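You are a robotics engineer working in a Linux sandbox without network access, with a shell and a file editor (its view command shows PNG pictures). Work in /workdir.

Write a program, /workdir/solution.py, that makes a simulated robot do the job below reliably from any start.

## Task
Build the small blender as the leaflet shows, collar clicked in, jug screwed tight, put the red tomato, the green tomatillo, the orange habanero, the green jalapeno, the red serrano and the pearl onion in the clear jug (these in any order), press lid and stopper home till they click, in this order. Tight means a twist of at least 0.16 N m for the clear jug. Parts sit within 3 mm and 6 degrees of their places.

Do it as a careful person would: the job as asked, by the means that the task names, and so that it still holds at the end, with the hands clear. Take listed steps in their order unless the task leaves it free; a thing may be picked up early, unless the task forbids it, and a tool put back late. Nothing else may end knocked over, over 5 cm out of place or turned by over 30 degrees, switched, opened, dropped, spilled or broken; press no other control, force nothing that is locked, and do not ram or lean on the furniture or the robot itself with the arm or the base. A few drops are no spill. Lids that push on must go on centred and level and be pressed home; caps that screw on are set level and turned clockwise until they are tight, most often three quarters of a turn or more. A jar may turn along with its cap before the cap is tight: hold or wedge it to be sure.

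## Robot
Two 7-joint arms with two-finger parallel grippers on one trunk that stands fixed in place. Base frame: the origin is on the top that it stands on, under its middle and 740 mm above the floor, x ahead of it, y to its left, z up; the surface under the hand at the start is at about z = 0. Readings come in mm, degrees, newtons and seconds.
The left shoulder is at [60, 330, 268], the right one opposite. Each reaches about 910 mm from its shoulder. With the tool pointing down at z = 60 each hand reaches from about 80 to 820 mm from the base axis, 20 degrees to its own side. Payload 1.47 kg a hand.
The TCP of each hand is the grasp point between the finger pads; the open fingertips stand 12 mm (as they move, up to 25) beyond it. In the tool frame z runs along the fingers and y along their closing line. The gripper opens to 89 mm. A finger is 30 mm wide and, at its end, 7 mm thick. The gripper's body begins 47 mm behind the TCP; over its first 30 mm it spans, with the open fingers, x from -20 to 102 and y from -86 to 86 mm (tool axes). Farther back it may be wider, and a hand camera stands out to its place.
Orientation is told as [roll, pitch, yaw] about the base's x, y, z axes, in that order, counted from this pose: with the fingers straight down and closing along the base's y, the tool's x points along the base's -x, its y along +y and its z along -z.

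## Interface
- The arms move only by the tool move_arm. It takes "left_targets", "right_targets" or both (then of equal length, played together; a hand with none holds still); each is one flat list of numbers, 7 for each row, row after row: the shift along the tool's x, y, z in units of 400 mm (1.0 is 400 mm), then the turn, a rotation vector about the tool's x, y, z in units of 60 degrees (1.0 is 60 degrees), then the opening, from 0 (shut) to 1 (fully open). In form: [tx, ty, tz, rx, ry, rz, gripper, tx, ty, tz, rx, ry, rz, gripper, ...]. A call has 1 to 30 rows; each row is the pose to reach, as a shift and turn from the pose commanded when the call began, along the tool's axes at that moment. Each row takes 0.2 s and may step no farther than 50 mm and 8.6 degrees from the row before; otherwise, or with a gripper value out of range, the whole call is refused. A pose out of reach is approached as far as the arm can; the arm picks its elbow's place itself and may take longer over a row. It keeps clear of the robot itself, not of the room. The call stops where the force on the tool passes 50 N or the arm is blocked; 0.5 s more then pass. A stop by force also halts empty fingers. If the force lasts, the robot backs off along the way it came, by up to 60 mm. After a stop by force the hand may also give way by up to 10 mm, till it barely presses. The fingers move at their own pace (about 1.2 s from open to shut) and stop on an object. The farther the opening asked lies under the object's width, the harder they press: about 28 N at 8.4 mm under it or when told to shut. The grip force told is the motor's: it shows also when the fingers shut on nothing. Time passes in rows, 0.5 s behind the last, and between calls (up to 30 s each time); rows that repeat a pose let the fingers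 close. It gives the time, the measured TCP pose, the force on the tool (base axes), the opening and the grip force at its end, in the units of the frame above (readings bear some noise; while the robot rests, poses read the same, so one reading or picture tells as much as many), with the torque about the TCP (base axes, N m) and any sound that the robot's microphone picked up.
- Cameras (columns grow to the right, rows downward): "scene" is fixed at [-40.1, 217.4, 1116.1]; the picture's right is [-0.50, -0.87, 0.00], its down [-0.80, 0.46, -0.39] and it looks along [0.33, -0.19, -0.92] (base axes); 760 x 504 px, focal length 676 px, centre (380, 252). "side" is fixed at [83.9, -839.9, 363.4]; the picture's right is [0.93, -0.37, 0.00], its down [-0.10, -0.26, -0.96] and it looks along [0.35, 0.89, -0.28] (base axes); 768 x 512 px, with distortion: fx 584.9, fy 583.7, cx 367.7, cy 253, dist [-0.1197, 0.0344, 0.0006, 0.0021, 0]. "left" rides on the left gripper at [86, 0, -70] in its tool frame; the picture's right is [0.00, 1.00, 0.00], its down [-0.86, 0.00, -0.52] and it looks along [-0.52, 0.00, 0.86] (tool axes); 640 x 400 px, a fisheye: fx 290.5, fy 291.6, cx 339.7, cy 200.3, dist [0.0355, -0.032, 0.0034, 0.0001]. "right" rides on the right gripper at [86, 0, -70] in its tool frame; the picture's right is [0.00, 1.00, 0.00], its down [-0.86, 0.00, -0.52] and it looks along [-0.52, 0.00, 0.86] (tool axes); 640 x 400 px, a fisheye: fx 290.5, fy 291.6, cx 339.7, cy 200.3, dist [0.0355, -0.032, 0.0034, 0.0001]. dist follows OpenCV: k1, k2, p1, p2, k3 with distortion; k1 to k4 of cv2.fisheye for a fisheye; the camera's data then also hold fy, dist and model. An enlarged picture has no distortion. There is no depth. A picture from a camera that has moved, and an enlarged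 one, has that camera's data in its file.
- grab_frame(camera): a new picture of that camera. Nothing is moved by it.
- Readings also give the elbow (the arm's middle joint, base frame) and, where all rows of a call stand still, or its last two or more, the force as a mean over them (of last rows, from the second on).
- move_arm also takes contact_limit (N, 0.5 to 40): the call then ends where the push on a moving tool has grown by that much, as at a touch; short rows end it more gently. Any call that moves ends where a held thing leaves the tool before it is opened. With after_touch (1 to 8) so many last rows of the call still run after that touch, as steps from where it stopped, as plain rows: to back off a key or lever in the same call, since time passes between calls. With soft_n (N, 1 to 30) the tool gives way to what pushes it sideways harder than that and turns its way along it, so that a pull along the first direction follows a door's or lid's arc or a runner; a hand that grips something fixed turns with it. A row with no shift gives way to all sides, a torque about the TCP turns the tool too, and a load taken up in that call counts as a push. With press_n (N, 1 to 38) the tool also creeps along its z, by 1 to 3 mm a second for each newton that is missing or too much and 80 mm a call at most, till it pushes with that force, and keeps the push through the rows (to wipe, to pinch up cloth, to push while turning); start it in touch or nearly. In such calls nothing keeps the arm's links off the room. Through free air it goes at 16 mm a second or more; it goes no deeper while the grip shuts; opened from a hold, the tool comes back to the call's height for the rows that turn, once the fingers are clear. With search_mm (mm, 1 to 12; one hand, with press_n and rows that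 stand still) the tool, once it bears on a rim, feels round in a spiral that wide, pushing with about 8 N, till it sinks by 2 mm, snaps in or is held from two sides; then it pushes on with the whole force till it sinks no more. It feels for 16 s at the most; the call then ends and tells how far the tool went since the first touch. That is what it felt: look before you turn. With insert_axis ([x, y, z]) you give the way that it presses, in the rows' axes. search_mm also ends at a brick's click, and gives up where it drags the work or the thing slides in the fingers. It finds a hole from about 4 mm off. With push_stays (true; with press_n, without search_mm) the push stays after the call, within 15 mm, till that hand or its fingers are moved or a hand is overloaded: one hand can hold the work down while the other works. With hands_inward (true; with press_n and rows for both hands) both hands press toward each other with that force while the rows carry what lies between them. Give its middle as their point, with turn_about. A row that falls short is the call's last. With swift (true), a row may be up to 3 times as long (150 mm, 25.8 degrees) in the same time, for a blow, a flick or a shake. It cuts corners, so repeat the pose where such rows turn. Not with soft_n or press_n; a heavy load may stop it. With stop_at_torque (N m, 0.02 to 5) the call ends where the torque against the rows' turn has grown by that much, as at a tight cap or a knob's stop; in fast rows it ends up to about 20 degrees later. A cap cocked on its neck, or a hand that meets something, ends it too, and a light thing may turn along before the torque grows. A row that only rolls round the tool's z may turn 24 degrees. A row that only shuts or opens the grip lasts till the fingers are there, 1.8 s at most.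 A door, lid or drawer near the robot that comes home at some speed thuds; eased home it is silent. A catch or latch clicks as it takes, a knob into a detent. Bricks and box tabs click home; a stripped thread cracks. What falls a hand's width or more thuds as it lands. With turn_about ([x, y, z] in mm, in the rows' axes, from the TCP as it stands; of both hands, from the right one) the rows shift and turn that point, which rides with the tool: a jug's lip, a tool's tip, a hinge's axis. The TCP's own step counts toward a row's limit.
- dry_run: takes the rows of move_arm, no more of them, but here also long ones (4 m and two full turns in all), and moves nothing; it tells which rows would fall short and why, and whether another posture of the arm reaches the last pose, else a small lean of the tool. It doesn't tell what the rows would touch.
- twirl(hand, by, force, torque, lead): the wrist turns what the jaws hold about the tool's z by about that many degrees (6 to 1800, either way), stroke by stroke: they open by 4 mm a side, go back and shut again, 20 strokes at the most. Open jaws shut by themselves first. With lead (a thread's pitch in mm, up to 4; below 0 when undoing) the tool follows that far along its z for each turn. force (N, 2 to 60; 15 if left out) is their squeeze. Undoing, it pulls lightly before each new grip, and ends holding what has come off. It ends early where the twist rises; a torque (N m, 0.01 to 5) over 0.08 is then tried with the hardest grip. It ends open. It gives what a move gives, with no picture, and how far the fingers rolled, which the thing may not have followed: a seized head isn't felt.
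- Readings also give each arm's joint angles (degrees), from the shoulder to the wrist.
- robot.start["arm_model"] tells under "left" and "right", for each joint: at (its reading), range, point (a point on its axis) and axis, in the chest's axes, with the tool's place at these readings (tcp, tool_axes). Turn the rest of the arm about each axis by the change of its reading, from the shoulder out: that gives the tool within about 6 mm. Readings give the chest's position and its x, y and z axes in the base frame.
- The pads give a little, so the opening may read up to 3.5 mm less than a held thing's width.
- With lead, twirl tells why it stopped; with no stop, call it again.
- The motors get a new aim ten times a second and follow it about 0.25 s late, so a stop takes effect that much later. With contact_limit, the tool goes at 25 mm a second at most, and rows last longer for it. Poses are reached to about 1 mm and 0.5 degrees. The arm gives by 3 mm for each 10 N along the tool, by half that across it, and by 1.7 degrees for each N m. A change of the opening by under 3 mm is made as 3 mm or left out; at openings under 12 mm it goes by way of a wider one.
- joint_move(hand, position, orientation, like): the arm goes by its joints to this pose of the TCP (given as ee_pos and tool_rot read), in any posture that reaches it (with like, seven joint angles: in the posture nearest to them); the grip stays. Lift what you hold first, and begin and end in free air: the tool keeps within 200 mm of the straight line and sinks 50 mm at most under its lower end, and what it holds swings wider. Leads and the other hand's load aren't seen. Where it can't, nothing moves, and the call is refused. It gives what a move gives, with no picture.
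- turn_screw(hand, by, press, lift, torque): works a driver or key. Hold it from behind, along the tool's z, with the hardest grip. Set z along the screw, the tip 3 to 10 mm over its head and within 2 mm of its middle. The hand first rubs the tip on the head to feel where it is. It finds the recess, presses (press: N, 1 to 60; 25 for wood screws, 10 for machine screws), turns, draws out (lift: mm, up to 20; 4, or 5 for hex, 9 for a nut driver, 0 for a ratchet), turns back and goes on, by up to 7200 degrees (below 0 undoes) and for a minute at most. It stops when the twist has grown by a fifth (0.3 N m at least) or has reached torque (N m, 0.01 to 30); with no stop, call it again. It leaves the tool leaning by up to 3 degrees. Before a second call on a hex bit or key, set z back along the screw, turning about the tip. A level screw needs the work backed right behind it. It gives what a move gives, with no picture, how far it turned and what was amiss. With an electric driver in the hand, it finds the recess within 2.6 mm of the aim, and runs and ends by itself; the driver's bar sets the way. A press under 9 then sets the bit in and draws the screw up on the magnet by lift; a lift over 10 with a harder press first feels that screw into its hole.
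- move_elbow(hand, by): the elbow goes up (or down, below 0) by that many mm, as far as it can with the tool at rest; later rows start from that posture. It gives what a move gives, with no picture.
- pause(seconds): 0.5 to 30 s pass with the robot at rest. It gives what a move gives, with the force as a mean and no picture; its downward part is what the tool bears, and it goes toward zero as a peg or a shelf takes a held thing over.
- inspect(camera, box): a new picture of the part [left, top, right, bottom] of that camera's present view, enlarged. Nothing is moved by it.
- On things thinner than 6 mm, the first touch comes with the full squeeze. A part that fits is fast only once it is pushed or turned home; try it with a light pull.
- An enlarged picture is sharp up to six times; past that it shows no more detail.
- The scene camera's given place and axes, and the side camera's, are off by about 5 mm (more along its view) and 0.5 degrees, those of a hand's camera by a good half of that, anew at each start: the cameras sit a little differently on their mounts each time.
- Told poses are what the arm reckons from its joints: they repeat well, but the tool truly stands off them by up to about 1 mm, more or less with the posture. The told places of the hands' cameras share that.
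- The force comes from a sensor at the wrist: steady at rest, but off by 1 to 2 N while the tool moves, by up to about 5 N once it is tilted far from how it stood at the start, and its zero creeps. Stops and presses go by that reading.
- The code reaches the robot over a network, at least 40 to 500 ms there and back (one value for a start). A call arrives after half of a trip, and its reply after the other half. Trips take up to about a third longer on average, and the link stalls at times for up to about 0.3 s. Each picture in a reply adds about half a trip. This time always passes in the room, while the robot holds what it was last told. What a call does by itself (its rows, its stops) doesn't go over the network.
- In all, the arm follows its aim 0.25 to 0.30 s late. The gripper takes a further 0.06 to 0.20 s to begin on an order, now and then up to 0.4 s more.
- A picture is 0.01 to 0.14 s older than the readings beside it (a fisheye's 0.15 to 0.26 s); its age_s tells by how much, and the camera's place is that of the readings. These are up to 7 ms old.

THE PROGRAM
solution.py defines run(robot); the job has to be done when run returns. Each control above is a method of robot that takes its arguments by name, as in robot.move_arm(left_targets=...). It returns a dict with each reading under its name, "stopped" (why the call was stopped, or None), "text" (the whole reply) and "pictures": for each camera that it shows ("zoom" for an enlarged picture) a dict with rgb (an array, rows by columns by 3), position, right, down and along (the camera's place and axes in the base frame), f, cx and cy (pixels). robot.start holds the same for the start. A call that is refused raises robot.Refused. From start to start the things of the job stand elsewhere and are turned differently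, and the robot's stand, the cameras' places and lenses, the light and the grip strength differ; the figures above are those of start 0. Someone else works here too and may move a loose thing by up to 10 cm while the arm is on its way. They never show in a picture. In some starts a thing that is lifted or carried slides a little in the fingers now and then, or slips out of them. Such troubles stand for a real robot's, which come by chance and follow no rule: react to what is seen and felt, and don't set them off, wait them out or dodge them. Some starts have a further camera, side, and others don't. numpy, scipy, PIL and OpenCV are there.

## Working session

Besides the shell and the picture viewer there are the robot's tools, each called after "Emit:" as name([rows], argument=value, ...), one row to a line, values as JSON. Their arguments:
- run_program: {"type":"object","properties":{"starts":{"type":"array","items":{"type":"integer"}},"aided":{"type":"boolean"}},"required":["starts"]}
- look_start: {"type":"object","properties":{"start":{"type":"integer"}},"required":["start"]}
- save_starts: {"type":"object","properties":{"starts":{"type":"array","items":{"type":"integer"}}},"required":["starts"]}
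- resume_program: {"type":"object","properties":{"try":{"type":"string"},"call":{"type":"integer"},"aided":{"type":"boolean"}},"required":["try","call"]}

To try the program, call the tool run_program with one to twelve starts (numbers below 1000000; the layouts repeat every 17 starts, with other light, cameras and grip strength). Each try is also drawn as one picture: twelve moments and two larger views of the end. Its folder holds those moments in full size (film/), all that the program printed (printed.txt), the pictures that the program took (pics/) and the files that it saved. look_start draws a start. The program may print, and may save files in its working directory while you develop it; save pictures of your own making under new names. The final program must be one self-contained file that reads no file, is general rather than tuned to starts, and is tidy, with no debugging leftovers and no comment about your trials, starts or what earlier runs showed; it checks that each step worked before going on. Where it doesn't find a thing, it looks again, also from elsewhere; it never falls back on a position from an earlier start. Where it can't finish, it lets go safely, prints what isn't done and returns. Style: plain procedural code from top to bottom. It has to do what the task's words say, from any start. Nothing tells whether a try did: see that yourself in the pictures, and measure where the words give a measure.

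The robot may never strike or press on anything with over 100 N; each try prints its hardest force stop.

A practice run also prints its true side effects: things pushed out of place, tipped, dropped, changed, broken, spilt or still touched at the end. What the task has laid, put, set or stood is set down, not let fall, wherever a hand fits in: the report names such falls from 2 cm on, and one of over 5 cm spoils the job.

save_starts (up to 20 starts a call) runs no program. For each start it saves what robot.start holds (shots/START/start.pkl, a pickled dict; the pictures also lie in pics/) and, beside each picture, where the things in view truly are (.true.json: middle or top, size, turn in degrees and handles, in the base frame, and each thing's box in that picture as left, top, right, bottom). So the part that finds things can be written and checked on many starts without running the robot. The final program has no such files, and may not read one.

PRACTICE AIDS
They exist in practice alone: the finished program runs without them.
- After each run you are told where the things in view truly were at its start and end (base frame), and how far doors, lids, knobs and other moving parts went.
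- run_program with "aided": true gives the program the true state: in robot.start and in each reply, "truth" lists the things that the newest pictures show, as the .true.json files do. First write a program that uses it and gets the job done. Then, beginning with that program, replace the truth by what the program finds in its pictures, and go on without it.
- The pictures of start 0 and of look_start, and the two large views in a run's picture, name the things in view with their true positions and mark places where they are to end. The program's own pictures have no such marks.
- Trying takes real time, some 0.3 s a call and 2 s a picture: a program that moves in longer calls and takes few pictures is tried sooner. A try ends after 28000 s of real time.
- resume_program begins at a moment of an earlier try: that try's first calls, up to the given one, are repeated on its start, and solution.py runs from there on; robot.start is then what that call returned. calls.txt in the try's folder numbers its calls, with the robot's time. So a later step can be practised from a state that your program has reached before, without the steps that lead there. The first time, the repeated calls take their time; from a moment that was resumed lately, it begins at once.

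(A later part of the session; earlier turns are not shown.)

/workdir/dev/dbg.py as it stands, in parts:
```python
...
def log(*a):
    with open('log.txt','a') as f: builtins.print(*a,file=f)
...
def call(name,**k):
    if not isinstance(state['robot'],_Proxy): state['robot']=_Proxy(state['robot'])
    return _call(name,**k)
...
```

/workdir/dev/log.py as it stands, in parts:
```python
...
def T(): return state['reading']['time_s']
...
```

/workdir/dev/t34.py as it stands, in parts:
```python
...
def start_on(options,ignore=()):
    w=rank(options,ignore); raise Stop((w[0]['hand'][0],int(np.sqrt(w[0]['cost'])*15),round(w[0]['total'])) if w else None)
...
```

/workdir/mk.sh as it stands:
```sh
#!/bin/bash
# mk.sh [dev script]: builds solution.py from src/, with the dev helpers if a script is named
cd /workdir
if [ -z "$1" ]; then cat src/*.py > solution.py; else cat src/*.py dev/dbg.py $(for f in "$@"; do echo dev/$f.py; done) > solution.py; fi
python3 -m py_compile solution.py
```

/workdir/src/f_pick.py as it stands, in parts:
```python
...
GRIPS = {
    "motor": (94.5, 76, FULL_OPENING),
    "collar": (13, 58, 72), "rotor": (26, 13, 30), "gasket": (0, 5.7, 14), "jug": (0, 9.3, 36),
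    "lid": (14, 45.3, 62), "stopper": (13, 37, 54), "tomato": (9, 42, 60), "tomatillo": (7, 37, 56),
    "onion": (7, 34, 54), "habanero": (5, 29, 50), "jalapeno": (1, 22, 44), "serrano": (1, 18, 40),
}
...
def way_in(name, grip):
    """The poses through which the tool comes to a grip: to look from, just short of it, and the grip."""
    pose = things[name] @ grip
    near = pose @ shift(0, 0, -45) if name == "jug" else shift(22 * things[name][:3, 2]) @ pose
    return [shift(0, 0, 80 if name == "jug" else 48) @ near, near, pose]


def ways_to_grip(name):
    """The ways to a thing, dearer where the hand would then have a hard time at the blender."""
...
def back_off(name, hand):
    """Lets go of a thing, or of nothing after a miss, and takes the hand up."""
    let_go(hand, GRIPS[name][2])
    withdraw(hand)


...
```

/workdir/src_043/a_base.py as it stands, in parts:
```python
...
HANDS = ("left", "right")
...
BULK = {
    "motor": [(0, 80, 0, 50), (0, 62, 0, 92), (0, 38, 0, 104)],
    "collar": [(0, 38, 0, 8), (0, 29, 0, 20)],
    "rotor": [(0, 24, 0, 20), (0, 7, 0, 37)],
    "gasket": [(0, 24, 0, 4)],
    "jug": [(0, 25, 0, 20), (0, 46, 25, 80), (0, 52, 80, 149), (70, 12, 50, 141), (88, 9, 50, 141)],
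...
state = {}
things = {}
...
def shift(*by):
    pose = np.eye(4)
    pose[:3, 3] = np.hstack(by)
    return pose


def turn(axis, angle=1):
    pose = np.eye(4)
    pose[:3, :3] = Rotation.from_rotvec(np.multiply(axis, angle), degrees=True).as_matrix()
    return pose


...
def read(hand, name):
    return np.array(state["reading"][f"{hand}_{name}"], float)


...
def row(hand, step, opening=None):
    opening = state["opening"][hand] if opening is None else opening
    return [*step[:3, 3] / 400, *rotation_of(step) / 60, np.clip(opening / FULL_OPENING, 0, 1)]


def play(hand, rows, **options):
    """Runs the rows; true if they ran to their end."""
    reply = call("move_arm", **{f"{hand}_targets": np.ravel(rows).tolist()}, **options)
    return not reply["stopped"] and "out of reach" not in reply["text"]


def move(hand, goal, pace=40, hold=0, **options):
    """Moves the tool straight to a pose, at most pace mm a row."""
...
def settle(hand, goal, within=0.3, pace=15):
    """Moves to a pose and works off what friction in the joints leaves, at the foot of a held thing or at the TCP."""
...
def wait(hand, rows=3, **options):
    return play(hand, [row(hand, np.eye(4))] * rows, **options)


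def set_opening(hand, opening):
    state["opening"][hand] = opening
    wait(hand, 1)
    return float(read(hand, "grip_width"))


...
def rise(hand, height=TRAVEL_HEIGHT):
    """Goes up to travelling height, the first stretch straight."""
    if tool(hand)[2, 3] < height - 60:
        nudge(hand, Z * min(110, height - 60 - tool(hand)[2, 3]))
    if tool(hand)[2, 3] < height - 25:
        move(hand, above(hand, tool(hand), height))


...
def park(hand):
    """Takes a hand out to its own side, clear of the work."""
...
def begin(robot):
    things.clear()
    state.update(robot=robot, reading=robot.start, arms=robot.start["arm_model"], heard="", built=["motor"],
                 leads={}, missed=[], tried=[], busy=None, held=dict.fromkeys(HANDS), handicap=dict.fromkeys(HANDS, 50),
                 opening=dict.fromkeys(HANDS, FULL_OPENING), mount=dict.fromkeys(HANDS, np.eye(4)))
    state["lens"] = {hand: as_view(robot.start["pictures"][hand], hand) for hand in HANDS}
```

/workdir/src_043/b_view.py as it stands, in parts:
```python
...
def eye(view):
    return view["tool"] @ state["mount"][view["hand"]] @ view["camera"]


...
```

```bash
cd /workdir && for s in 5 24 25 28 29 43 48 0 27 35 1 3; do echo "#### $s"; sed -n '/deep 0/,$p' runs/045_start$s/log.txt | grep -E "====|gripped|DRIFT|SLIPPED|carried|take .*False|left the tool|NO WAY|TIGHTEN" | sed 's/  */ /g' | awk '{ if ($0 ~ /gripped/) {printf "\n%s", $0} else {printf " |%s", $0} }' | sed 's/ rel \[[^]]*\]//; s/gripped //; s/carried [a-z]*/end/g; s/DRIFT [a-z]* /DR /g; s/squeeze_gently [a-z]*: //g; s/move_arm //g' | cut -c1-330; echo; done
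```

```text
#### 5
 |==== deep 0
 264 tomato w=39.2 f=4.1 | end w=39.2 f=4.2
 316 tomatillo w=34.3 f=4.6 | end w=34.3 f=5.0 | 338 DR touch right z=39 by [-1.4 0.5 -1.7] w=34.8 f=3.1
 370 onion w=32.8 f=7.0 | end w=32.8 f=7.2
 431 habanero w=26.4 f=6.2 | end w=26.4 f=6.1 |==== deep 1
 491 tomato w=39.2 f=6.7 | [t=492.1 stop=stopped in row 4 (right hand): the held thing left the tool; the comma reach=False heard=None] | 492 DR take tomato right z=57 by [-1.2 -1.5 21.4] w=38.1 f=0.0 | 497 TIGHTEN 37.0 -> 34.3 f 12.0 | [t=497.8 stop=stopped in row 1 (right hand): the held thing left the tool; the comma reach=Fa
 548 tomatillo w=34.3 f=4.1 | 563 TIGHTEN 32.6 -> 23.5 f 0.0 |SLIPPED tomatillo
 600 onion w=32.3 f=5.1 | end w=32.3 f=5.2
 654 habanero w=26.4 f=6.3 | end w=26.4 f=6.1

#### 24
 |==== deep 0
 220 tomato w=40.7 f=3.8 | 235 TIGHTEN 38.8 -> 29.2 f 0.1 |SLIPPED tomato
 271 tomatillo w=34.7 f=13.9 | end w=35.6 f=4.2
 322 onion w=32.9 f=4.1 | end w=32.9 f=4.3
 376 habanero w=27.6 f=5.3 | end w=27.6 f=6.5 |==== deep 1
 427 tomato w=38.0 f=5.6 | end w=38.0 f=6.4
 482 tomatillo w=34.0 f=4.8 | end w=34.0 f=4.4
 536 onion w=32.4 f=5.6 | end w=32.4 f=5.2
 590 habanero w=27.6 f=4.6 | end w=27.6 f=5.1

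#### 25
 |==== deep 0
 248 tomato w=39.2 f=3.8 | end w=39.2 f=3.8
 302 tomatillo w=34.8 f=4.1 | end w=34.8 f=3.8
 351 onion w=32.8 f=4.5 | end w=32.8 f=4.3
 407 habanero w=26.8 f=3.6 | end w=26.8 f=3.2 |==== deep 1
 464 tomato w=39.2 f=3.9 | end w=39.2 f=3.0
 520 tomatillo w=33.6 f=17.3 | [t=520.5 stop=stopped in row 2 (right hand): the held thing left the tool; the comma reach=False heard=None] | 520 DR take tomatillo right z=41 by [ 0.3 -0. 5.8] w=35.6 f=4.0 | 535 TIGHTEN 32.8 -> 23.6 f 0.0 |SLIPPED tomatillo
 565 onion w=33.6 f=6.0 | end w=33.6 f=5.0
 618 habanero w=26.4 f=3.7 | end w=26.4 f=3.7 | 640 TIGHTEN 24.4 -> 26.0 f 5.0

#### 28
 |==== deep 0
 236 tomato w=39.2 f=4.2 | end w=39.2 f=4.3
 288 tomatillo w=34.3 f=4.4 | end w=34.3 f=4.7
 340 onion w=32.8 f=5.7 | end w=32.8 f=6.2
 394 habanero w=26.8 f=4.4 | end w=26.8 f=5.0 |==== deep 1
 451 tomato w=39.2 f=3.8 | end w=39.2 f=4.0
 508 tomatillo w=31.9 f=19.8 | [t=508.9 stop=stopped in row 2 (right hand): the held thing left the tool; the comma reach=False heard=None] | 509 DR take tomatillo right z=44 by [ 0.4 -0.2 8. ] w=34.8 f=1.6 | 512 TIGHTEN 32.5 -> 32.8 f 3.8 | end w=32.8 f=4.3 | 532 DR touch right z=41 by [-0.8 -0.2 -3.4] w=32.8 f=2.1 | 533 TIGHTE
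 563 onion w=32.3 f=6.9 | [t=564.8 stop=stopped in row 4 (right hand): the held thing left the tool; the comma reach=False heard=None] | 565 DR take onion right z=60 by [ 0.8 -1.1 25. ] w=31.2 f=0.2 | 576 TIGHTEN 30.8 -> 21.6 f 0.2 |SLIPPED onion
 612 habanero w=26.4 f=4.3 | end w=26.4 f=4.9

#### 29
 |==== deep 0
 126 tomato w=39.2 f=3.7 | end w=39.2 f=3.9
 182 tomatillo w=34.8 f=5.1 | end w=34.5 f=5.6
 239 onion w=32.8 f=5.6 | end w=32.8 f=5.2
 290 habanero w=26.5 f=4.9 | end w=26.5 f=4.9 |==== deep 1
 345 tomato w=38.8 f=4.1 | end w=38.8 f=4.4
 403 tomatillo w=34.8 f=3.6 | end w=34.8 f=4.2
 459 onion w=32.5 f=3.7 | end w=32.5 f=3.3
 512 habanero w=25.2 f=3.6 | end w=25.2 f=3.8

#### 43
 |==== deep 0
 159 tomato w=38.7 f=11.4 | [t=160.0 stop=stopped in row 2 (right hand): the held thing left the tool; the comma reach=False heard=None] | 160 DR take tomato right z=52 by [-0.2 0. 10.4] w=39.3 f=0.1 | 166 TIGHTEN 38.8 -> 38.1 f 4.5 | end w=38.1 f=3.9
 217 tomatillo w=34.5 f=4.4 | end w=34.5 f=3.9
 269 onion w=32.7 f=4.8 | end w=32.7 f=3.9
 318 habanero w=27.9 f=4.6 | end w=27.6 f=4.1 | 332 DR z=78 by [ 0.3 0.9 -1.8] w=27.6 f=3.6 |==== deep 1
 374 tomato w=39.3 f=4.2 | end w=39.3 f=3.3
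 428 tomatillo w=34.8 f=3.6 | end w=34.5 f=4.0
 481 onion w=32.4 f=4.9 | end w=32.4 f=4.7 | 493 DR joint_move swing right z=399 by [ 0.6 -0.7 3.3] w=32.1 f=3.2
 532 habanero w=26.7 f=4.0 | end w=26.7 f=4.2

#### 48
 |==== deep 0
 273 tomato w=40.0 f=3.9 | end w=40.0 f=4.2
 332 tomatillo w=33.5 f=16.0 | [t=332.6 stop=stopped in row 1 (right hand): the held thing left the tool; the comma reach=False heard=None] | 333 DR take tomatillo right z=45 by [-0.1 0. 4.4] w=34.5 f=0.9 | 338 TIGHTEN 33.8 -> 33.5 f 4.6 | end w=33.5 f=4.2 | 361 DR touch right z=41 by [-0. 0.5 -4.3] w=33.2 f=3.4
 396 onion w=32.8 f=4.1 | end w=32.8 f=4.1 | 421 DR touch right z=37 by [-0.5 0.1 -1.9] w=32.8 f=4.6
 475 habanero w=26.5 f=4.3 | end w=26.5 f=4.3 |==== deep 1
 546 tomato w=38.5 f=4.7 | end w=38.5 f=4.2
 611 tomatillo w=33.2 f=4.2 | end w=33.2 f=4.2
 674 onion w=32.5 f=4.4 | end w=32.5 f=4.6
 742 habanero w=26.5 f=4.3 | end w=26.5 f=4.2

#### 0
 |==== deep 0
 76 tomato w=39.2 f=4.8 | end w=39.2 f=4.6 | 95 DR touch right z=44 by [ 0.1 0.4 -2.1] w=38.9 f=3.8
 134 tomatillo w=34.4 f=4.5 | 144 DR joint_move swing right z=400 by [ 2.4 -0.3 0.8] w=34.4 f=4.0 | end w=34.4 f=3.7 | 155 DR touch right z=40 by [-1.3 0.4 -1.5] w=33.9 f=3.6
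 189 onion w=33.9 f=4.6 | end w=33.9 f=5.2
 243 habanero w=26.9 f=3.8 | end w=26.3 f=4.3 | 263 TIGHTEN 24.4 -> 26.0 f 4.2 |==== deep 1
 306 tomato w=38.9 f=4.7 | end w=38.9 f=3.6 | 328 DR touch right z=36 by [-0.5 -0.4 -1.9] w=38.9 f=2.8
 363 tomatillo w=34.4 f=4.7 | end w=34.4 f=4.5
 419 onion w=32.8 f=4.2 | end w=32.8 f=4.5
 476 habanero w=25.5 f=5.1 | end w=25.5 f=5.2

#### 27
 |==== deep 0
 223 tomato w=38.7 f=3.9 | end w=38.7 f=3.5 | 241 DR z=81 by [1.4 0.6 1.5] w=38.7 f=4.0
 277 tomatillo w=33.6 f=20.1 | [t=278.2 stop=stopped in row 2 (right hand): the held thing left the tool; the comma reach=False heard=None] | 278 DR take tomatillo right z=46 by [0.3 0.3 6.7] w=35.5 f=1.5 | 280 TIGHTEN 33.0 -> 34.6 f 4.7 | end w=34.6 f=4.3
 331 onion w=32.6 f=4.6 | end w=32.3 f=4.9
 381 habanero w=28.2 f=3.9 | end w=28.2 f=3.6 |==== deep 1
 437 tomato w=38.7 f=3.6 | end w=38.7 f=4.5
 496 tomatillo w=33.9 f=5.8 | end w=33.9 f=6.1
 555 onion w=32.3 f=4.1 | end w=32.3 f=3.3
 608 habanero w=27.5 f=4.9 | end w=27.5 f=4.2

#### 35
 |==== deep 0
 236 tomato w=40.1 f=4.2 | 243 DR start_on z=400 by [ 0.5 -0.2 1.9] w=40.1 f=3.9 | end w=40.1 f=3.8 | 258 DR touch right z=38 by [ 1.6 0.1 -4.9] w=40.5 f=1.7 | 260 TIGHTEN 38.8 -> 40.1 f 4.1
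 298 tomatillo w=34.0 f=8.8 | [t=298.6 stop=stopped in row 2 (right hand): the held thing left the tool; the comma reach=False heard=None] | 299 DR take tomatillo right z=47 by [-0.8 0.6 5.9] w=34.8 f=4.2 | [t=299.9 stop=stopped in row 4 (right hand): the held thing left the tool; the comma reach=False heard=None] | 300 DR take 
 347 onion w=32.9 f=4.1 | end w=32.9 f=4.2
 397 habanero w=26.4 f=23.3 | [t=398.0 stop=stopped in row 2 (right hand): the held thing left the tool; the comma reach=False heard=None] | 398 DR take habanero right z=46 by [-0.6 0.2 7.9] w=28.3 f=3.2 | [t=399.5 stop=stopped in row 5 (right hand): the held thing left the tool; the comma reach=False heard=None] | 400 DR take h
 444 tomato w=38.8 f=3.6 | end w=38.8 f=4.1
 498 tomatillo w=34.0 f=4.3 | 510 DR z=400 by [1.2 0.6 1.6] w=33.6 f=4.4 | end w=33.6 f=4.4 | 520 DR touch right z=38 by [-1.2 -0.3 -3.1] w=33.6 f=4.6
 560 onion w=32.5 f=4.8 | end w=32.5 f=5.2 | 575 DR joint_move swing right z=400 by [ 0.1 -0.2 1.9] w=32.5 f=5.1 | 581 DR touch right z=36 by [-0.9 -0.3 -2.2] w=32.5 f=6.9
 613 habanero w=29.6 f=3.7 | end w=29.3 f=3.3 | 636 TIGHTEN 27.3 -> 28.3 f 4.1

#### 1
 |==== deep 0
 240 tomato w=39.3 f=4.2 | end w=39.3 f=4.4
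 300 tomatillo w=34.5 f=4.4 | end w=34.5 f=4.6 | 321 DR touch right z=38 by [ 1. -0.5 -1.7] w=34.5 f=4.4
 360 onion w=32.7 f=6.6 | end w=32.7 f=7.3
 413 habanero w=27.9 f=3.7 | end w=27.9 f=3.1 | 434 DR touch right z=35 by [-0.3 0.3 -1.9] w=27.9 f=3.2 |==== deep 1
 470 tomato w=40.5 f=3.7 | end w=40.5 f=3.0 | 491 DR touch right z=34 by [-0.3 0.3 -2.5] w=39.9 f=2.7 | 495 TIGHTEN 38.1 -> 39.9 f 4.1
 539 tomatillo w=33.9 f=7.1 | end w=33.9 f=6.6
 598 onion w=32.4 f=4.1 | end w=32.4 f=4.3
 657 habanero w=26.4 f=4.3 | 660 DR take habanero right z=160 by [-1.9 0.5 0.4] w=26.4 f=4.4 | end w=26.4 f=4.4 | 678 DR touch right z=34 by [ 0.8 0.2 -2.1] w=26.4 f=4.6

#### 3
 |==== deep 0
 294 tomato w=39.2 f=4.0 | end w=39.2 f=4.5
 361 tomatillo w=34.9 f=4.3 | end w=34.9 f=4.1
 430 onion w=32.8 f=5.2 | end w=32.8 f=4.7
 497 habanero w=26.3 f=5.9 | end w=26.3 f=6.4 |==== deep 1
 565 tomato w=39.2 f=4.6 | end w=39.2 f=4.8
 626 tomatillo w=33.1 f=18.6 | [t=627.6 stop=stopped in row 1 (right hand): the held thing left the tool; the comma reach=False heard=None] | 636 TIGHTEN 33.8 -> 34.6 f 3.9 | 638 DR take tomatillo right z=141 by [ 1.4 -0. 5. ] w=34.6 f=4.6 | end w=34.6 f=4.0
 694 onion w=32.4 f=5.3 | end w=32.4 f=5.0
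 761 habanero w=26.3 f=4.5 | end w=26.3 f=4.2
```

```bash
cd /workdir && ls dev; ls runs | sed 's/_start.*//' | uniq -c | tr '\n' ' '; grep -n -i "gasket" src/c_edges.py src/d_spot.py; grep -l "gasket" dev/*.py
```

```text
__pycache__
c1.py
callno.py
dbg.py
dims.py
dims2.py
ds.py
e1.py
e10.py
e11.py
e12.py
e13.py
e14.py
e15.py
e16.py
e17.py
e18.py
e19.py
e2.py
e20.py
e21.py
e22.py
e23.py
e24.py
e3.py
e4.py
e5.py
e6.py
e7.py
e8.py
e9.py
ed.py
gt.py
k1.py
k2.py
k3.py
k4.py
lib0.py
log.py
mont.py
r1.py
res.py
sh.sh
t1.py
t10.py
t11.py
t12.py
t13.py
t14.py
t15.py
t16.py
t17.py
t18.py
t19.py
t2.py
t20.py
t21.py
t22.py
t23.py
t24.py
t3.py
t30.py
t31.py
t32.py
t33.py
t34.py
t4.py
t5.py
t6.py
t7.py
t8.py
t9.py
x1.py
      1 002       1 003       1 004       1 005       1 006       1 007       1 008       1 009       1 010       1 011       1 012       1 013       1 014       1 015       1 016       1 017       1 018       1 019       1 020       1 021       1 022       1 023       1 024       1 025       1 026       1 027       1 028       1 029       1 030       1 031       1 032       4 033      12 034       2 035       4 036       1 037       1 038      12 039       1 040       1 041       1 042      12 043      12 044      12 045 src/c_edges.py:26:    "gasket": dict(
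src/c_edges.py:100:    if view.get("load") and view["load"][0] not in (name, "jug", "gasket"):
src/d_spot.py:28:    "gasket": ("red", (17,), 2.7, 2.7, [0], [oval(24), oval(-18.7)]),
dev/c1.py
dev/e10.py
dev/e11.py
dev/e12.py
dev/e13.py
dev/e14.py
dev/e16.py
dev/e17.py
dev/e18.py
dev/e19.py
dev/e20.py
dev/e3.py
dev/e8.py
dev/e9.py
dev/gt.py
dev/k4.py
dev/log.py
dev/res.py
dev/t10.py
dev/t15.py
dev/t23.py
dev/t3.py
dev/t30.py
dev/t33.py
dev/t34.py
dev/t4.py
dev/x1.py
```

```bash
cd /workdir && for n in tomato tomatillo; do for s in 5 24 25 28 29 43 48 0 27 35 1 3; do grep -B3 -A1 "gripped $n " runs/045_start$s/log.txt | grep -E "gripped|touch|left the tool" | sed 's/  */ /g' | tr '\n' '|' | sed 's/| \([0-9]* touch\)/\n\1/g' | sed "s/^/$s: /" | cut -c1-200; echo; done; done
```

```text
5:  252 touch right: True short [-0.1 -0.5 13.25] F [1. 0.4 0.5] | 264 gripped tomato w=39.2 f=4.1 rel [ 0.9 -0.2 15.2]
5: 479 touch right: True short [ 0.7 -0.5 13.25] F [0.6 0.7 0.4] | 491 gripped tomato w=39.2 f=6.7 rel [0.6 0.2 9.4]| [move_arm t=492.1 stop=stopped in row 4 (right hand): the held thing left the tool

24:  212 touch right: True short [ 0.2 -0.7 13.65] F [0.3 0.5 1. ] | 220 gripped tomato w=40.7 f=3.8 rel [ 0.9 -0.4 15.1]
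24: 414 touch right: True short [ 0.5 0.1 13.85] F [0.1 0.4 2.1] | 427 gripped tomato w=38.0 f=5.6 rel [-0.5 -0.9 9.5]|

25:  237 touch right: True short [ 0.1 0.3 13.75] F [0.4 0.1 0.4] | 248 gripped tomato w=39.2 f=3.8 rel [-1.1 0.1 15.1]
25: 451 touch right: True short [ 0.2 0.1 13.55] F [0.4 0.4 0.3] | 464 gripped tomato w=39.2 f=3.9 rel [0.3 0.3 9.2]|

28:  223 touch right: True short [ 0.6 0. 13.65] F [0. 0.2 1.3] | 236 gripped tomato w=39.2 f=4.2 rel [ 1.1 0.7 15.3]
28: 440 touch right: True short [ 0.3 0.5 13.65] F [-0.4 -0.4 1.2] | 451 gripped tomato w=39.2 f=3.8 rel [-0.6 -0.5 9.2]|

29:  115 touch right: True short [ 0.2 -0.2 13.75] F [-0.8 0.3 1.1] | 126 gripped tomato w=39.2 f=3.7 rel [ 0.3 -0.2 15.4]
29: 333 touch right: True short [ 0.3 0.5 13.95] F [-0.5 0.4 1. ] | 345 gripped tomato w=38.8 f=4.1 rel [-0. -0.2 9.5]|

43:  152 touch right: True short [-0.4 -0.5 13.65] F [-0.1 0. 0.7] | 159 gripped tomato w=38.7 f=11.4 rel [ 0.2 -0.4 15.2]| [move_arm t=160.0 stop=stopped in row 2 (right hand): the held thing left th
43: 361 touch right: True short [-0.3 -0.5 13.45] F [0.1 0.3 0.7] | 374 gripped tomato w=39.3 f=4.2 rel [-0.2 -0.5 9.3]|

48:  261 touch right: True short [ 0.7 0.4 13.45] F [-0.4 0.4 0.5] | 273 gripped tomato w=40.0 f=3.9 rel [ 0.7 -0.3 15.3]
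48: 528 touch right: True short [-0.2 -0.4 13.25] F [-0.4 0.2 0. ] | 546 gripped tomato w=38.5 f=4.7 rel [ 0. -0.2 9.3]|

0:  63 touch right: True short [ 0.09 0.27 14.21] F [-0.6 0.4 1.2] | 76 gripped tomato w=39.2 f=4.8 rel [-1.4 0. 18.5]
0: 293 touch right: True short [ 0.07 -0.33 15.01] F [0. 0.2 0.4] | 306 gripped tomato w=38.9 f=4.7 rel [-2.1 -0.2 12.6]|

27:  210 touch right: True short [ 0.1 -0.3 13.15] F [-0.7 0.1 1. ] | 223 gripped tomato w=38.7 f=3.9 rel [ 0.4 -1.3 14.5]
27: 423 touch right: True short [ 0.5 -0.4 13.15] F [-0.4 0.1 1.3] | 437 gripped tomato w=38.7 f=3.6 rel [ 0.1 -1. 8.7]|

35:  227 touch right: True short [-0.5 0.1 13.35] F [0.2 0. 0.6] | 236 gripped tomato w=40.1 f=4.2 rel [ 0.2 0.1 15.2]
35: 432 touch right: True short [ 0.1 0.2 13.35] F [ 0.1 0.3 -0.1] | 444 gripped tomato w=38.8 f=3.6 rel [ 0. -0.7 9.4]|

1:  227 touch right: True short [ 0.7 0.3 13.15] F [ 0.1 -0.5 0.4] | 240 gripped tomato w=39.3 f=4.2 rel [-0.5 -0.4 14.7]
1: 460 touch right: True short [-0.1 0.1 13.15] F [-0.2 -0.3 0.6] | 470 gripped tomato w=40.5 f=3.7 rel [1.1 0.5 8.8]|

3:  278 touch right: True short [ 0.1 -0.3 13.45] F [0.1 0.6 0.3] | 294 gripped tomato w=39.2 f=4.0 rel [ 0.5 0.3 15.4]
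3: 551 touch right: True short [ 0.5 0.7 13.35] F [0.6 0.4 0.5] | 565 gripped tomato w=39.2 f=4.6 rel [0. 0.6 9.4]|

5:  305 touch right: True short [ 0.7 0.1 13.54] F [0.3 0.3 0.7] | 316 gripped tomatillo w=34.3 f=4.6 rel [ 0.1 -0.2 16.3]
5: 536 touch right: True short [ 0.1 -0.6 13.74] F [1.3 0.8 0.2] | 548 gripped tomatillo w=34.3 f=4.1 rel [-0. -0.7 12.5]|

24:  260 touch right: True short [-0.2 0.2 13.84] F [0.2 0.6 1.1] | 271 gripped tomatillo w=34.7 f=13.9 rel [ 0.2 -0.3 16. ]
24: 472 touch right: True short [ 0.5 -0.1 14.04] F [0.1 0.4 2.2] | 482 gripped tomatillo w=34.0 f=4.8 rel [ 0.3 -0.4 13. ]|

25:  290 touch right: True short [ 0.2 -0.2 13.84] F [0. 0. 0.2] | 302 gripped tomatillo w=34.8 f=4.1 rel [ 0.5 -0. 17.2]
25: 509 touch right: True short [ 0.4 -0.1 13.74] F [ 0.2 0. -0.5] | 520 gripped tomatillo w=33.6 f=17.3 rel [ 1.1 0. 12.6]| [move_arm t=520.5 stop=stopped in row 2 (right hand): the held thing left t

28:  277 touch right: True short [ 0. -0.2 13.64] F [0.3 0.1 0.9] | 288 gripped tomatillo w=34.3 f=4.4 rel [ 0.3 -0.5 16.2]
28: 497 touch right: True short [ 0.2 0.4 13.84] F [-0.1 -0.5 0.8] | 508 gripped tomatillo w=31.9 f=19.8 rel [ 0.1 0.6 12.6]| [move_arm t=508.9 stop=stopped in row 2 (right hand): the held thing left 

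29:  170 touch right: True short [ 0.1 0.2 14.14] F [-0.7 0.1 0.9] | 182 gripped tomatillo w=34.8 f=5.1 rel [ 0.1 -0.1 16.6]
29: 391 touch right: True short [ 0.4 0.7 14.24] F [-0.1 0.1 0.3] | 403 gripped tomatillo w=34.8 f=3.6 rel [-0. -0.9 12.8]|

43:  206 touch right: True short [ 0.1 -0.4 13.94] F [-0.3 0.4 1. ] | 217 gripped tomatillo w=34.5 f=4.4 rel [ 0.2 0.1 16.5]
43: 416 touch right: True short [ 0.5 -0.4 13.84] F [-0.2 0.1 0.3] | 428 gripped tomatillo w=34.8 f=3.6 rel [ 0.2 -0. 12.2]|

48:  321 touch right: True short [-0.1 0.3 13.74] F [-0.6 0.1 0.7] | 332 gripped tomatillo w=33.5 f=16.0 rel [ 0.4 -0.6 16.2]| [move_arm t=332.6 stop=stopped in row 1 (right hand): the held thing left
48: 594 touch right: True short [ 0.4 -0.6 13.74] F [-0.5 -0.1 0.5] | 611 gripped tomatillo w=33.2 f=4.2 rel [-0.4 -0.3 12.8]|

0:  122 touch right: True short [ 0.1 -0.4 14.04] F [0. 0.1 0.6] | 134 gripped tomatillo w=34.4 f=4.5 rel [-1.3 0.1 16.9]
0: 352 touch right: True short [-0.3 0.1 14.24] F [-0.6 0. 1.4] | 363 gripped tomatillo w=34.4 f=4.7 rel [-0.4 -0.6 13.1]|

27:  266 touch right: True short [ 0.1 0.1 13.54] F [-0.1 -0.1 0.7] | 277 gripped tomatillo w=33.6 f=20.1 rel [ 0.6 -1.2 16. ]| [move_arm t=278.2 stop=stopped in row 2 (right hand): the held thing lef
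27: 483 touch right: True short [-0.2 -0.1 13.44] F [-0.3 0.6 1.5] | 496 gripped tomatillo w=33.9 f=5.8 rel [ 0.6 -1.4 12.3]|

35:  287 touch right: True short [ 0.4 -0.3 13.84] F [0.3 0.2 0.4] | 298 gripped tomatillo w=34.0 f=8.8 rel [ 0.7 -0.3 16.5]| [move_arm t=298.6 stop=stopped in row 2 (right hand): the held thing left 
35: 483 touch right: True short [ 0.83 0.39 14.01] F [0.2 0. 1.5] | 498 gripped tomatillo w=34.0 f=4.3 rel [-0.5 -0.8 13.4]|

1:  289 touch right: True short [ 0.4 -0.4 13.34] F [ 0. -0.5 0.9] | 300 gripped tomatillo w=34.5 f=4.4 rel [ 0.6 -0.2 16.2]
1: 523 touch right: True short [ 0.3 -0.4 13.44] F [-0.3 -0.5 0.5] | 539 gripped tomatillo w=33.9 f=7.1 rel [ 0.4 -0.2 12.4]|

3:  346 touch right: True short [ 0.5 0.3 13.44] F [0.2 0.5 1. ] | 361 gripped tomatillo w=34.9 f=4.3 rel [-0.2 0.6 16.3]
3: 617 touch right: True short [ 0.5 -0.2 13.54] F [1. 0.5 0.8] | 626 gripped tomatillo w=33.1 f=18.6 rel [-1.1 0.8 12.3]| [move_arm t=627.6 stop=stopped in row 1 (right hand): the held thing left the
```

```bash
cd /workdir && sed -n '/deep 1/,$p' runs/045_start25/log.txt | head -40 | cut -c1-220; awk '$2>=505 && $2<=525' runs/045_start25/calls.txt | head -5; sed -n 1,5p runs/045_start25/calls.txt | cut -c1-300
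```

```text
==== deep 1
   436 start_on : right total 2.3 {} z-axis [-0. -0. -1.] x-axis [ 0.29 -0.96  0.  ]
   451   touch right: True short [ 0.2   0.1  13.55] F [0.4 0.4 0.3] 
   464       gripped tomato w=39.2 f=3.9 rel [0.3 0.3 9.2]
   467 take tomato right: True w=39.2 f=3.4 TRUE tomato [266.0, -442.0, 151.0] yaw 107.0 tilt 5 z [130.0, 171.0]
   472 start_on : right total 0.0 {'yaw': 30} z-axis [ 0. -0. -1.] x-axis [0.87 0.5  0.  ]
       carried tomato w=39.2 f=3.0
   477 start_on : right total 1.6 {} z-axis [ 0.  0. -1.] x-axis [ 0.29 -0.96  0.  ]
   484 touch right: True short [0.7 0.  3.9] F [ 0.1  0.1 -0.9] [ -62.82 -271.18    6.9 ]TRUE tomato [267.0, -443.0, 26.0] yaw 107.0 tilt 4 z [6.0, 46.0]
BACKOFF 484.3 tomato [ 267.5 -443.4   34.1] 39.2 3.0 TRUE tomato [267.0, -443.0, 26.0] yaw 107.0 tilt 4 z [6.0, 46.0]
   494 start_on : right total 1.0 {} z-axis [-0. -0. -1.] x-axis [ 0.28 -0.96  0.  ]
   509   touch right: True short [ 0.4  -0.1  13.74] F [ 0.2  0.  -0.5] 
   520       gripped tomatillo w=33.6 f=17.3 rel [ 1.1  0.  12.6]
      [move_arm t=520.5 stop=stopped in row 2 (right hand): the held thing left the tool; the comma reach=False heard=None]
   520       DRIFT tomatillo move_arm take tomatillo right z=41 by [ 0.3 -0.   5.8] w=35.6 f=4.0
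   522 take tomatillo right: True w=35.2 f=2.7 TRUE tomatillo [240.0, -507.0, 124.0] yaw 106.0 tilt 4 z [106.0, 141.0]
      [move_arm t=524.8 stop=None reach=False heard=thud]
   535   squeeze_gently right: TIGHTEN 32.8 -> 23.6 f 0.0
SLIPPED tomatillo
BACKOFF 534.8 tomatillo [ 240.5 -505.6  251.3] 23.6 0.0 TRUE tomatillo [250.0, -503.0, 23.0] yaw 138.0 tilt 4 z [6.0, 40.0]
   543 start_on : right total 0.0 {} z-axis [-0. -0. -1.] x-axis [ 0.59 -0.81  0.  ]
   556   touch right: True short [ 0.7  0.1 14.2] F [-0.2  0.3  0.1] 
   565       gripped onion w=33.6 f=6.0 rel [ 0.2 -0.2 12.1]
   568 take onion right: True w=33.6 f=5.8 TRUE onion [304.0, -535.0, 149.0] yaw 66.0 tilt 0 z [134.0, 165.0]
   573 start_on : right total 0.0 {'yaw': 30} z-axis [ 0. -0. -1.] x-axis [0.87 0.5  0.  ]
       carried onion w=33.6 f=5.0
   578 start_on : right total 0.0 {} z-axis [ 0.    0.01 -1.  ] x-axis [ 0.58 -0.81 -0.  ]
   585 touch right: True short [ 0.  -0.4  3.7] F [ 0.1  0.2 -0.8] [ -24.81 -363.3     6.7 ]TRUE onion [306.0, -535.0, 24.0] yaw 66.0 tilt 0 z [8.0, 39.0]
BACKOFF 585.2 onion [ 306.2 -535.    34.8] 33.6 5.0 TRUE onion [306.0, -535.0, 24.0] yaw 66.0 tilt 0 z [8.0, 39.0]
   595 start_on : right total 0.0 {} z-axis [-0. -0. -1.] x-axis [ 0.5  -0.87  0.  ]
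   607   touch right: True short [ 0.3  -0.3  14.09] F [-0.1  0.2  0.4] 
   618       gripped habanero w=26.4 f=3.7 rel [ 0.6 -0.1 11.8]
   621 take habanero right: True w=26.4 f=3.3 TRUE habanero [331.0, -470.0, 148.0] yaw 105.0 tilt 7 z [131.0, 165.0]
   626 start_on : right total 0.0 {'yaw': 30} z-axis [ 0. -0. -1.] x-axis [0.87 0.5  0.  ]
       carried habanero w=26.4 f=3.7
   630 start_on : right total 0.0 {} z-axis [-0. -0. -1.] x-axis [ 0.5  -0.87 -0.  ]
   640   squeeze_gently right: TIGHTEN 24.4 -> 26.0 f 5.0
   641 touch right: True short [ 0.8 -0.4  3.4] F [-0.2  0.2 -0.5] [   2.28 -299.55    6.4 ]TRUE habanero [333.0, -471.0, 23.0] yaw 102.0 tilt 7 z [5.0, 40.0]
BACKOFF 641.0 habanero [ 333.1 -470.7   33.2] 26.4 4.4 TRUE habanero [333.0, -471.0, 23.0] yaw 102.0 tilt 7 z [5.0, 40.0]
316 507.3 s move_arm
317 508.2 s move_arm
318 509.3 s move_arm
319 510.4 s move_arm
320 512.1 s move_arm
1 0.9 s move_arm
2 2.0 s move_arm
3 3.1 s move_arm
4 4.2 s move_arm
5 7.7 s joint_move
```

```bash
cd /workdir && cat > dev/x2.py <<'EOF'
# squeeze bench
def true_now(n):
    r=RAW[n]; return shift(*r['centre'][:2],8)@turn(Z,r['yaw'])
def wf(h): return f"{read(h,'grip_width')}/{read(h,'grasp_force')}"
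def trial(n):
    things[n]=true_now(n); state['tried'].clear()
    way=start_on(ways_to_grip(n),[n])
    if not way: return
    h=way['hand']; move(h,way['path'][1])
    height,width,opening=GRIPS[n]; set_opening(h,opening)
    _,near,pose=way_in(n,way['grip']); settle(h,near,0.5); settle(h,pose,0.5)
    for rep in range(4):
        w=width+2.5; out=[]
        set_opening(h,opening)
        for _ in range(14):
            state['opening'][h]=w; t=T()
            if rep%2==0: play(h,[row(h,np.eye(4),w+5),row(h,np.eye(4))])
            else:
                play(h,[row(h,np.eye(4),w+6)]); play(h,[row(h,np.eye(4))]*3)
            p=read(h,'grasp_force'); out.append(f"{w:.1f}:{wf(h)}")
            if p>3.5: break
            w-=1.3 if p<0.7 else max(0.4,(4.5-p)/2.8)
        for _ in range(3): wait(h,2); out.append('.'+wf(h))
        log(n,rep,' '.join(out))
        out=[]
        for k in range(5):
            play(h,[row(h,np.eye(4),w+5),row(h,np.eye(4))]); out.append(wf(h))
            if read(h,'grasp_force')>8:
                for _ in range(3): wait(h,2); out.append('.'+wf(h))
        log('    again',' '.join(out))
    log(state['reading']['text'][:900])
    back_off(n,h)
def run(robot):
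    begin(robot); wait('left',1)
    for h in HANDS: state['handicap'][h]=0; rise(h)
    for h in HANDS: park(h)
    call('grab_frame',camera='scene'); wait('left',1)
    for n in TRUE:
        if n in BULK: things[n]=TRUE[n]
    for n in 'tomatillo','tomato','habanero': trial(n)
EOF
./mk.sh log x2
```

```text
(no output)
```

Emit:
run_program(starts=[27,48,25,35], aided=true)

```text
start 27: the program ran to its end; ended at 430 s after 288 calls; force stops 0; side effects: salsa tomato broken; picture: runs/046_start27/film.png
truly, at the start (base frame, mm): teal motor unit middle [400.0, -191.0, 52.0], turned 171.0 degrees; steel rotor middle [419.0, 71.0, 27.0], turned 109.0 degrees; red gasket middle [275.0, 120.0, 18.0], turned -88.0 degrees; black jug collar middle [278.0, 43.0, 18.0], turned -88.0 degrees; clear jug middle [436.0, 217.0, 44.0], turned -82.0 degrees; red tomato middle [304.0, -624.0, 26.0], turned -143.0 degrees; mini jug top [476.0, 245.0, 50.0], turned -82.0 degrees; green tomatillo middle [376.0, -627.0, 23.0], turned -143.0 degrees; orange habanero middle [307.0, -554.0, 23.0], turned -143.0 degrees; green jalapeno middle [310.0, -474.0, 16.0], turned -84.0 degrees; red serrano middle [381.0, -476.0, 14.0], turned -104.0 degrees; pearl onion middle [378.0, -557.0, 24.0], turned 177.0 degrees; teal jug lid middle [488.0, -596.0, 22.0], turned -3.0 degrees; black lid stopper middle [474.0, -465.0, 20.0], turned -3.0 degrees; blender leaflet middle [614.0, -122.0, 133.0], turned -89.0 degrees; yellow prep board middle [356.0, 138.0, 10.0], turned -88.0 degrees
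truly, at the end (base frame, mm): teal motor unit middle [400.0, -191.0, 52.0], turned 171.0 degrees; steel rotor middle [419.0, 71.0, 27.0], turned 109.0 degrees; red gasket middle [275.0, 120.0, 18.0], turned -88.0 degrees; black jug collar middle [278.0, 43.0, 18.0], turned -88.0 degrees; clear jug middle [436.0, 217.0, 44.0], turned -82.0 degrees; red tomato middle [305.0, -624.0, 26.0], turned -143.0 degrees; mini jug top [476.0, 245.0, 50.0], turned -82.0 degrees; green tomatillo middle [377.0, -626.0, 23.0], turned -143.0 degrees; orange habanero middle [308.0, -554.0, 23.0], turned -143.0 degrees; green jalapeno middle [310.0, -474.0, 16.0], turned -84.0 degrees; red serrano middle [381.0, -476.0, 14.0], turned -104.0 degrees; pearl onion middle [378.0, -557.0, 24.0], turned 177.0 degrees; teal jug lid middle [488.0, -596.0, 22.0], turned -3.0 degrees; black lid stopper middle [474.0, -465.0, 20.0], turned -3.0 degrees; striped tortilla cloth middle [330.0, 408.0, 18.0], its own corners [[436.0, 372.0, 4.0], [384.0, 452.0, 7.0], [282.0, 381.0, 8.0], [367.0, 404.0, 22.0]], 19% lying open; grey prep board middle [416.0, -533.0, 4.0], turned -3.0 degrees

start 48: the program ran to its end; ended at 511 s after 303 calls; force stops 0; side effects: none; picture: runs/046_start48/film.png
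truly, at the start (base frame, mm): teal motor unit middle [413.0, 60.0, 52.0], turned -78.0 degrees; steel rotor middle [366.0, 248.0, 28.0], turned -94.0 degrees; red gasket middle [289.0, 325.0, 18.0], turned -94.0 degrees; black jug collar middle [208.0, 241.0, 14.0], turned -144.0 degrees; clear jug middle [476.0, 392.0, 44.0], turned -66.0 degrees; red tomato middle [355.0, -380.0, 26.0], turned -75.0 degrees; mini jug top [507.0, 429.0, 50.0], turned -66.0 degrees; green tomatillo middle [385.0, -315.0, 23.0], turned -75.0 degrees; orange habanero middle [292.0, -351.0, 23.0], turned -75.0 degrees; green jalapeno middle [218.0, -318.0, 16.0], turned -17.0 degrees; red serrano middle [247.0, -253.0, 14.0], turned -36.0 degrees; pearl onion middle [321.0, -287.0, 24.0], turned -115.0 degrees; teal jug lid middle [399.0, -200.0, 22.0], turned 65.0 degrees; black lid stopper middle [273.0, -163.0, 20.0], turned 65.0 degrees; yellow prep board middle [372.0, 334.0, 10.0], turned -94.0 degrees; blender leaflet middle [625.0, 80.0, 133.0], turned -90.0 degrees
truly, at the end (base frame, mm): teal motor unit middle [413.0, 60.0, 52.0], turned -78.0 degrees; steel rotor middle [366.0, 248.0, 28.0], turned -94.0 degrees; red gasket middle [289.0, 325.0, 18.0], turned -94.0 degrees; black jug collar middle [208.0, 241.0, 14.0], turned -144.0 degrees; clear jug middle [476.0, 392.0, 44.0], turned -66.0 degrees; red tomato middle [356.0, -380.0, 26.0], turned -75.0 degrees; mini jug top [507.0, 429.0, 50.0], turned -66.0 degrees; green tomatillo middle [385.0, -315.0, 23.0], turned -76.0 degrees; orange habanero middle [292.0, -351.0, 23.0], turned -76.0 degrees; green jalapeno middle [218.0, -318.0, 16.0], turned -17.0 degrees; red serrano middle [247.0, -253.0, 14.0],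 turned -36.0 degrees; pearl onion middle [321.0, -287.0, 24.0], turned -115.0 degrees; teal jug lid middle [399.0, -199.0, 22.0], turned 65.0 degrees; black lid stopper middle [273.0, -163.0, 20.0], turned 65.0 degrees; grey prep board middle [313.0, -242.0, 4.0], turned 65.0 degrees

start 25: the program ran to its end; ended at 414 s after 295 calls; force stops 0; side effects: none; picture: runs/046_start25/film.png
truly, at the start (base frame, mm): teal motor unit middle [328.0, -173.0, 52.0], turned -68.0 degrees; steel rotor middle [203.0, 158.0, 27.0], turned 20.0 degrees; red gasket middle [230.0, 78.0, 18.0], turned -89.0 degrees; black jug collar middle [232.0, 1.0, 18.0], turned -89.0 degrees; clear jug middle [430.0, 152.0, 44.0], turned 176.0 degrees; red tomato middle [268.0, -441.0, 26.0], turned 106.0 degrees; mini jug top [448.0, 107.0, 50.0], turned 176.0 degrees; green tomatillo middle [239.0, -507.0, 23.0], turned 106.0 degrees; orange habanero middle [332.0, -469.0, 23.0], turned 106.0 degrees; green jalapeno middle [406.0, -500.0, 16.0], turned 164.0 degrees; red serrano middle [379.0, -566.0, 14.0], turned 145.0 degrees; pearl onion middle [304.0, -534.0, 24.0], turned 66.0 degrees; teal jug lid middle [228.0, -622.0, 22.0], turned -114.0 degrees; black lid stopper middle [355.0, -657.0, 20.0], turned -114.0 degrees; blender leaflet middle [560.0, -163.0, 133.0], turned -89.0 degrees; yellow prep board middle [312.0, 94.0, 10.0], turned -89.0 degrees
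truly, at the end (base frame, mm): teal motor unit middle [328.0, -173.0, 52.0], turned -68.0 degrees; steel rotor middle [203.0, 158.0, 27.0], turned 20.0 degrees; red gasket middle [230.0, 78.0, 18.0], turned -89.0 degrees; black jug collar middle [232.0, 1.0, 18.0], turned -89.0 degrees; clear jug middle [430.0, 152.0, 44.0], turned 176.0 degrees; red tomato middle [267.0, -442.0, 26.0], turned 107.0 degrees; mini jug top [448.0, 107.0, 50.0], turned 176.0 degrees; green tomatillo middle [240.0, -507.0, 23.0], turned 107.0 degrees; orange habanero middle [332.0, -469.0, 23.0], turned 106.0 degrees; green jalapeno middle [406.0, -500.0, 16.0], turned 164.0 degrees; red serrano middle [379.0, -566.0, 14.0], turned 145.0 degrees; pearl onion middle [304.0, -534.0, 24.0], turned 66.0 degrees; teal jug lid middle [228.0, -622.0, 22.0], turned -114.0 degrees; black lid stopper middle [355.0, -657.0, 20.0], turned -114.0 degrees; grey prep board middle [313.0, -578.0, 4.0], turned -114.0 degrees; striped tortilla cloth middle [280.0, 358.0, 18.0], its own corners [[386.0, 322.0, 4.0], [335.0, 402.0, 7.0], [232.0, 331.0, 8.0], [318.0, 354.0, 22.0]], 19% lying open

start 35: the program ran to its end; ended at 419 s after 288 calls; force stops 0; side effects: none; picture: runs/046_start35/film.png
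truly, at the start (base frame, mm): teal motor unit middle [402.0, -177.0, 52.0], turned 10.0 degrees; steel rotor middle [468.0, 57.0, 27.0], turned 179.0 degrees; red gasket middle [295.0, 72.0, 18.0], turned -89.0 degrees; black jug collar middle [203.0, 32.0, 10.0], turned -56.0 degrees; clear jug middle [456.0, 194.0, 44.0], turned -78.0 degrees; red tomato middle [264.0, -424.0, 26.0], turned 103.0 degrees; mini jug top [494.0, 225.0, 50.0], turned -78.0 degrees; green tomatillo middle [232.0, -489.0, 23.0], turned 103.0 degrees; orange habanero middle [326.0, -456.0, 23.0], turned 103.0 degrees; green jalapeno middle [398.0, -491.0, 16.0], turned 161.0 degrees; red serrano middle [367.0, -555.0, 14.0], turned 142.0 degrees; pearl onion middle [295.0, -519.0, 24.0], turned 63.0 degrees; teal jug lid middle [214.0, -603.0, 22.0], turned -117.0 degrees; black lid stopper middle [339.0, -644.0, 20.0], turned -117.0 degrees; blender leaflet middle [630.0, -158.0, 133.0], turned -90.0 degrees; yellow prep board middle [376.0, 88.0, 10.0], turned -89.0 degrees
truly, at the end (base frame, mm): teal motor unit middle [402.0, -177.0, 52.0], turned 10.0 degrees; steel rotor middle [468.0, 57.0, 27.0], turned 179.0 degrees; red gasket middle [295.0, 72.0, 18.0], turned -89.0 degrees; black jug collar middle [203.0, 32.0, 10.0], turned -56.0 degrees; clear jug middle [456.0, 194.0, 44.0], turned -78.0 degrees; red tomato middle [266.0, -423.0, 26.0], turned 103.0 degrees; mini jug top [494.0, 225.0, 50.0], turned -78.0 degrees; green tomatillo middle [232.0, -488.0, 23.0], turned 104.0 degrees; orange habanero middle [327.0, -456.0, 23.0], turned 103.0 degrees; green jalapeno middle [399.0, -491.0, 16.0], turned 161.0 degrees; red serrano middle [368.0, -555.0, 14.0], turned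 142.0 degrees; pearl onion middle [295.0, -519.0, 24.0], turned 63.0 degrees; teal jug lid middle [214.0, -603.0, 22.0], turned -117.0 degrees; black lid stopper middle [339.0, -644.0, 20.0], turned -117.0 degrees; grey prep board middle [301.0, -564.0, 4.0], turned -117.0 degrees; striped tortilla cloth middle [330.0, 358.0, 18.0], its own corners [[436.0, 322.0, 4.0], [385.0, 402.0, 7.0], [282.0, 331.0, 8.0], [368.0, 354.0, 22.0]], 19% lying open
```

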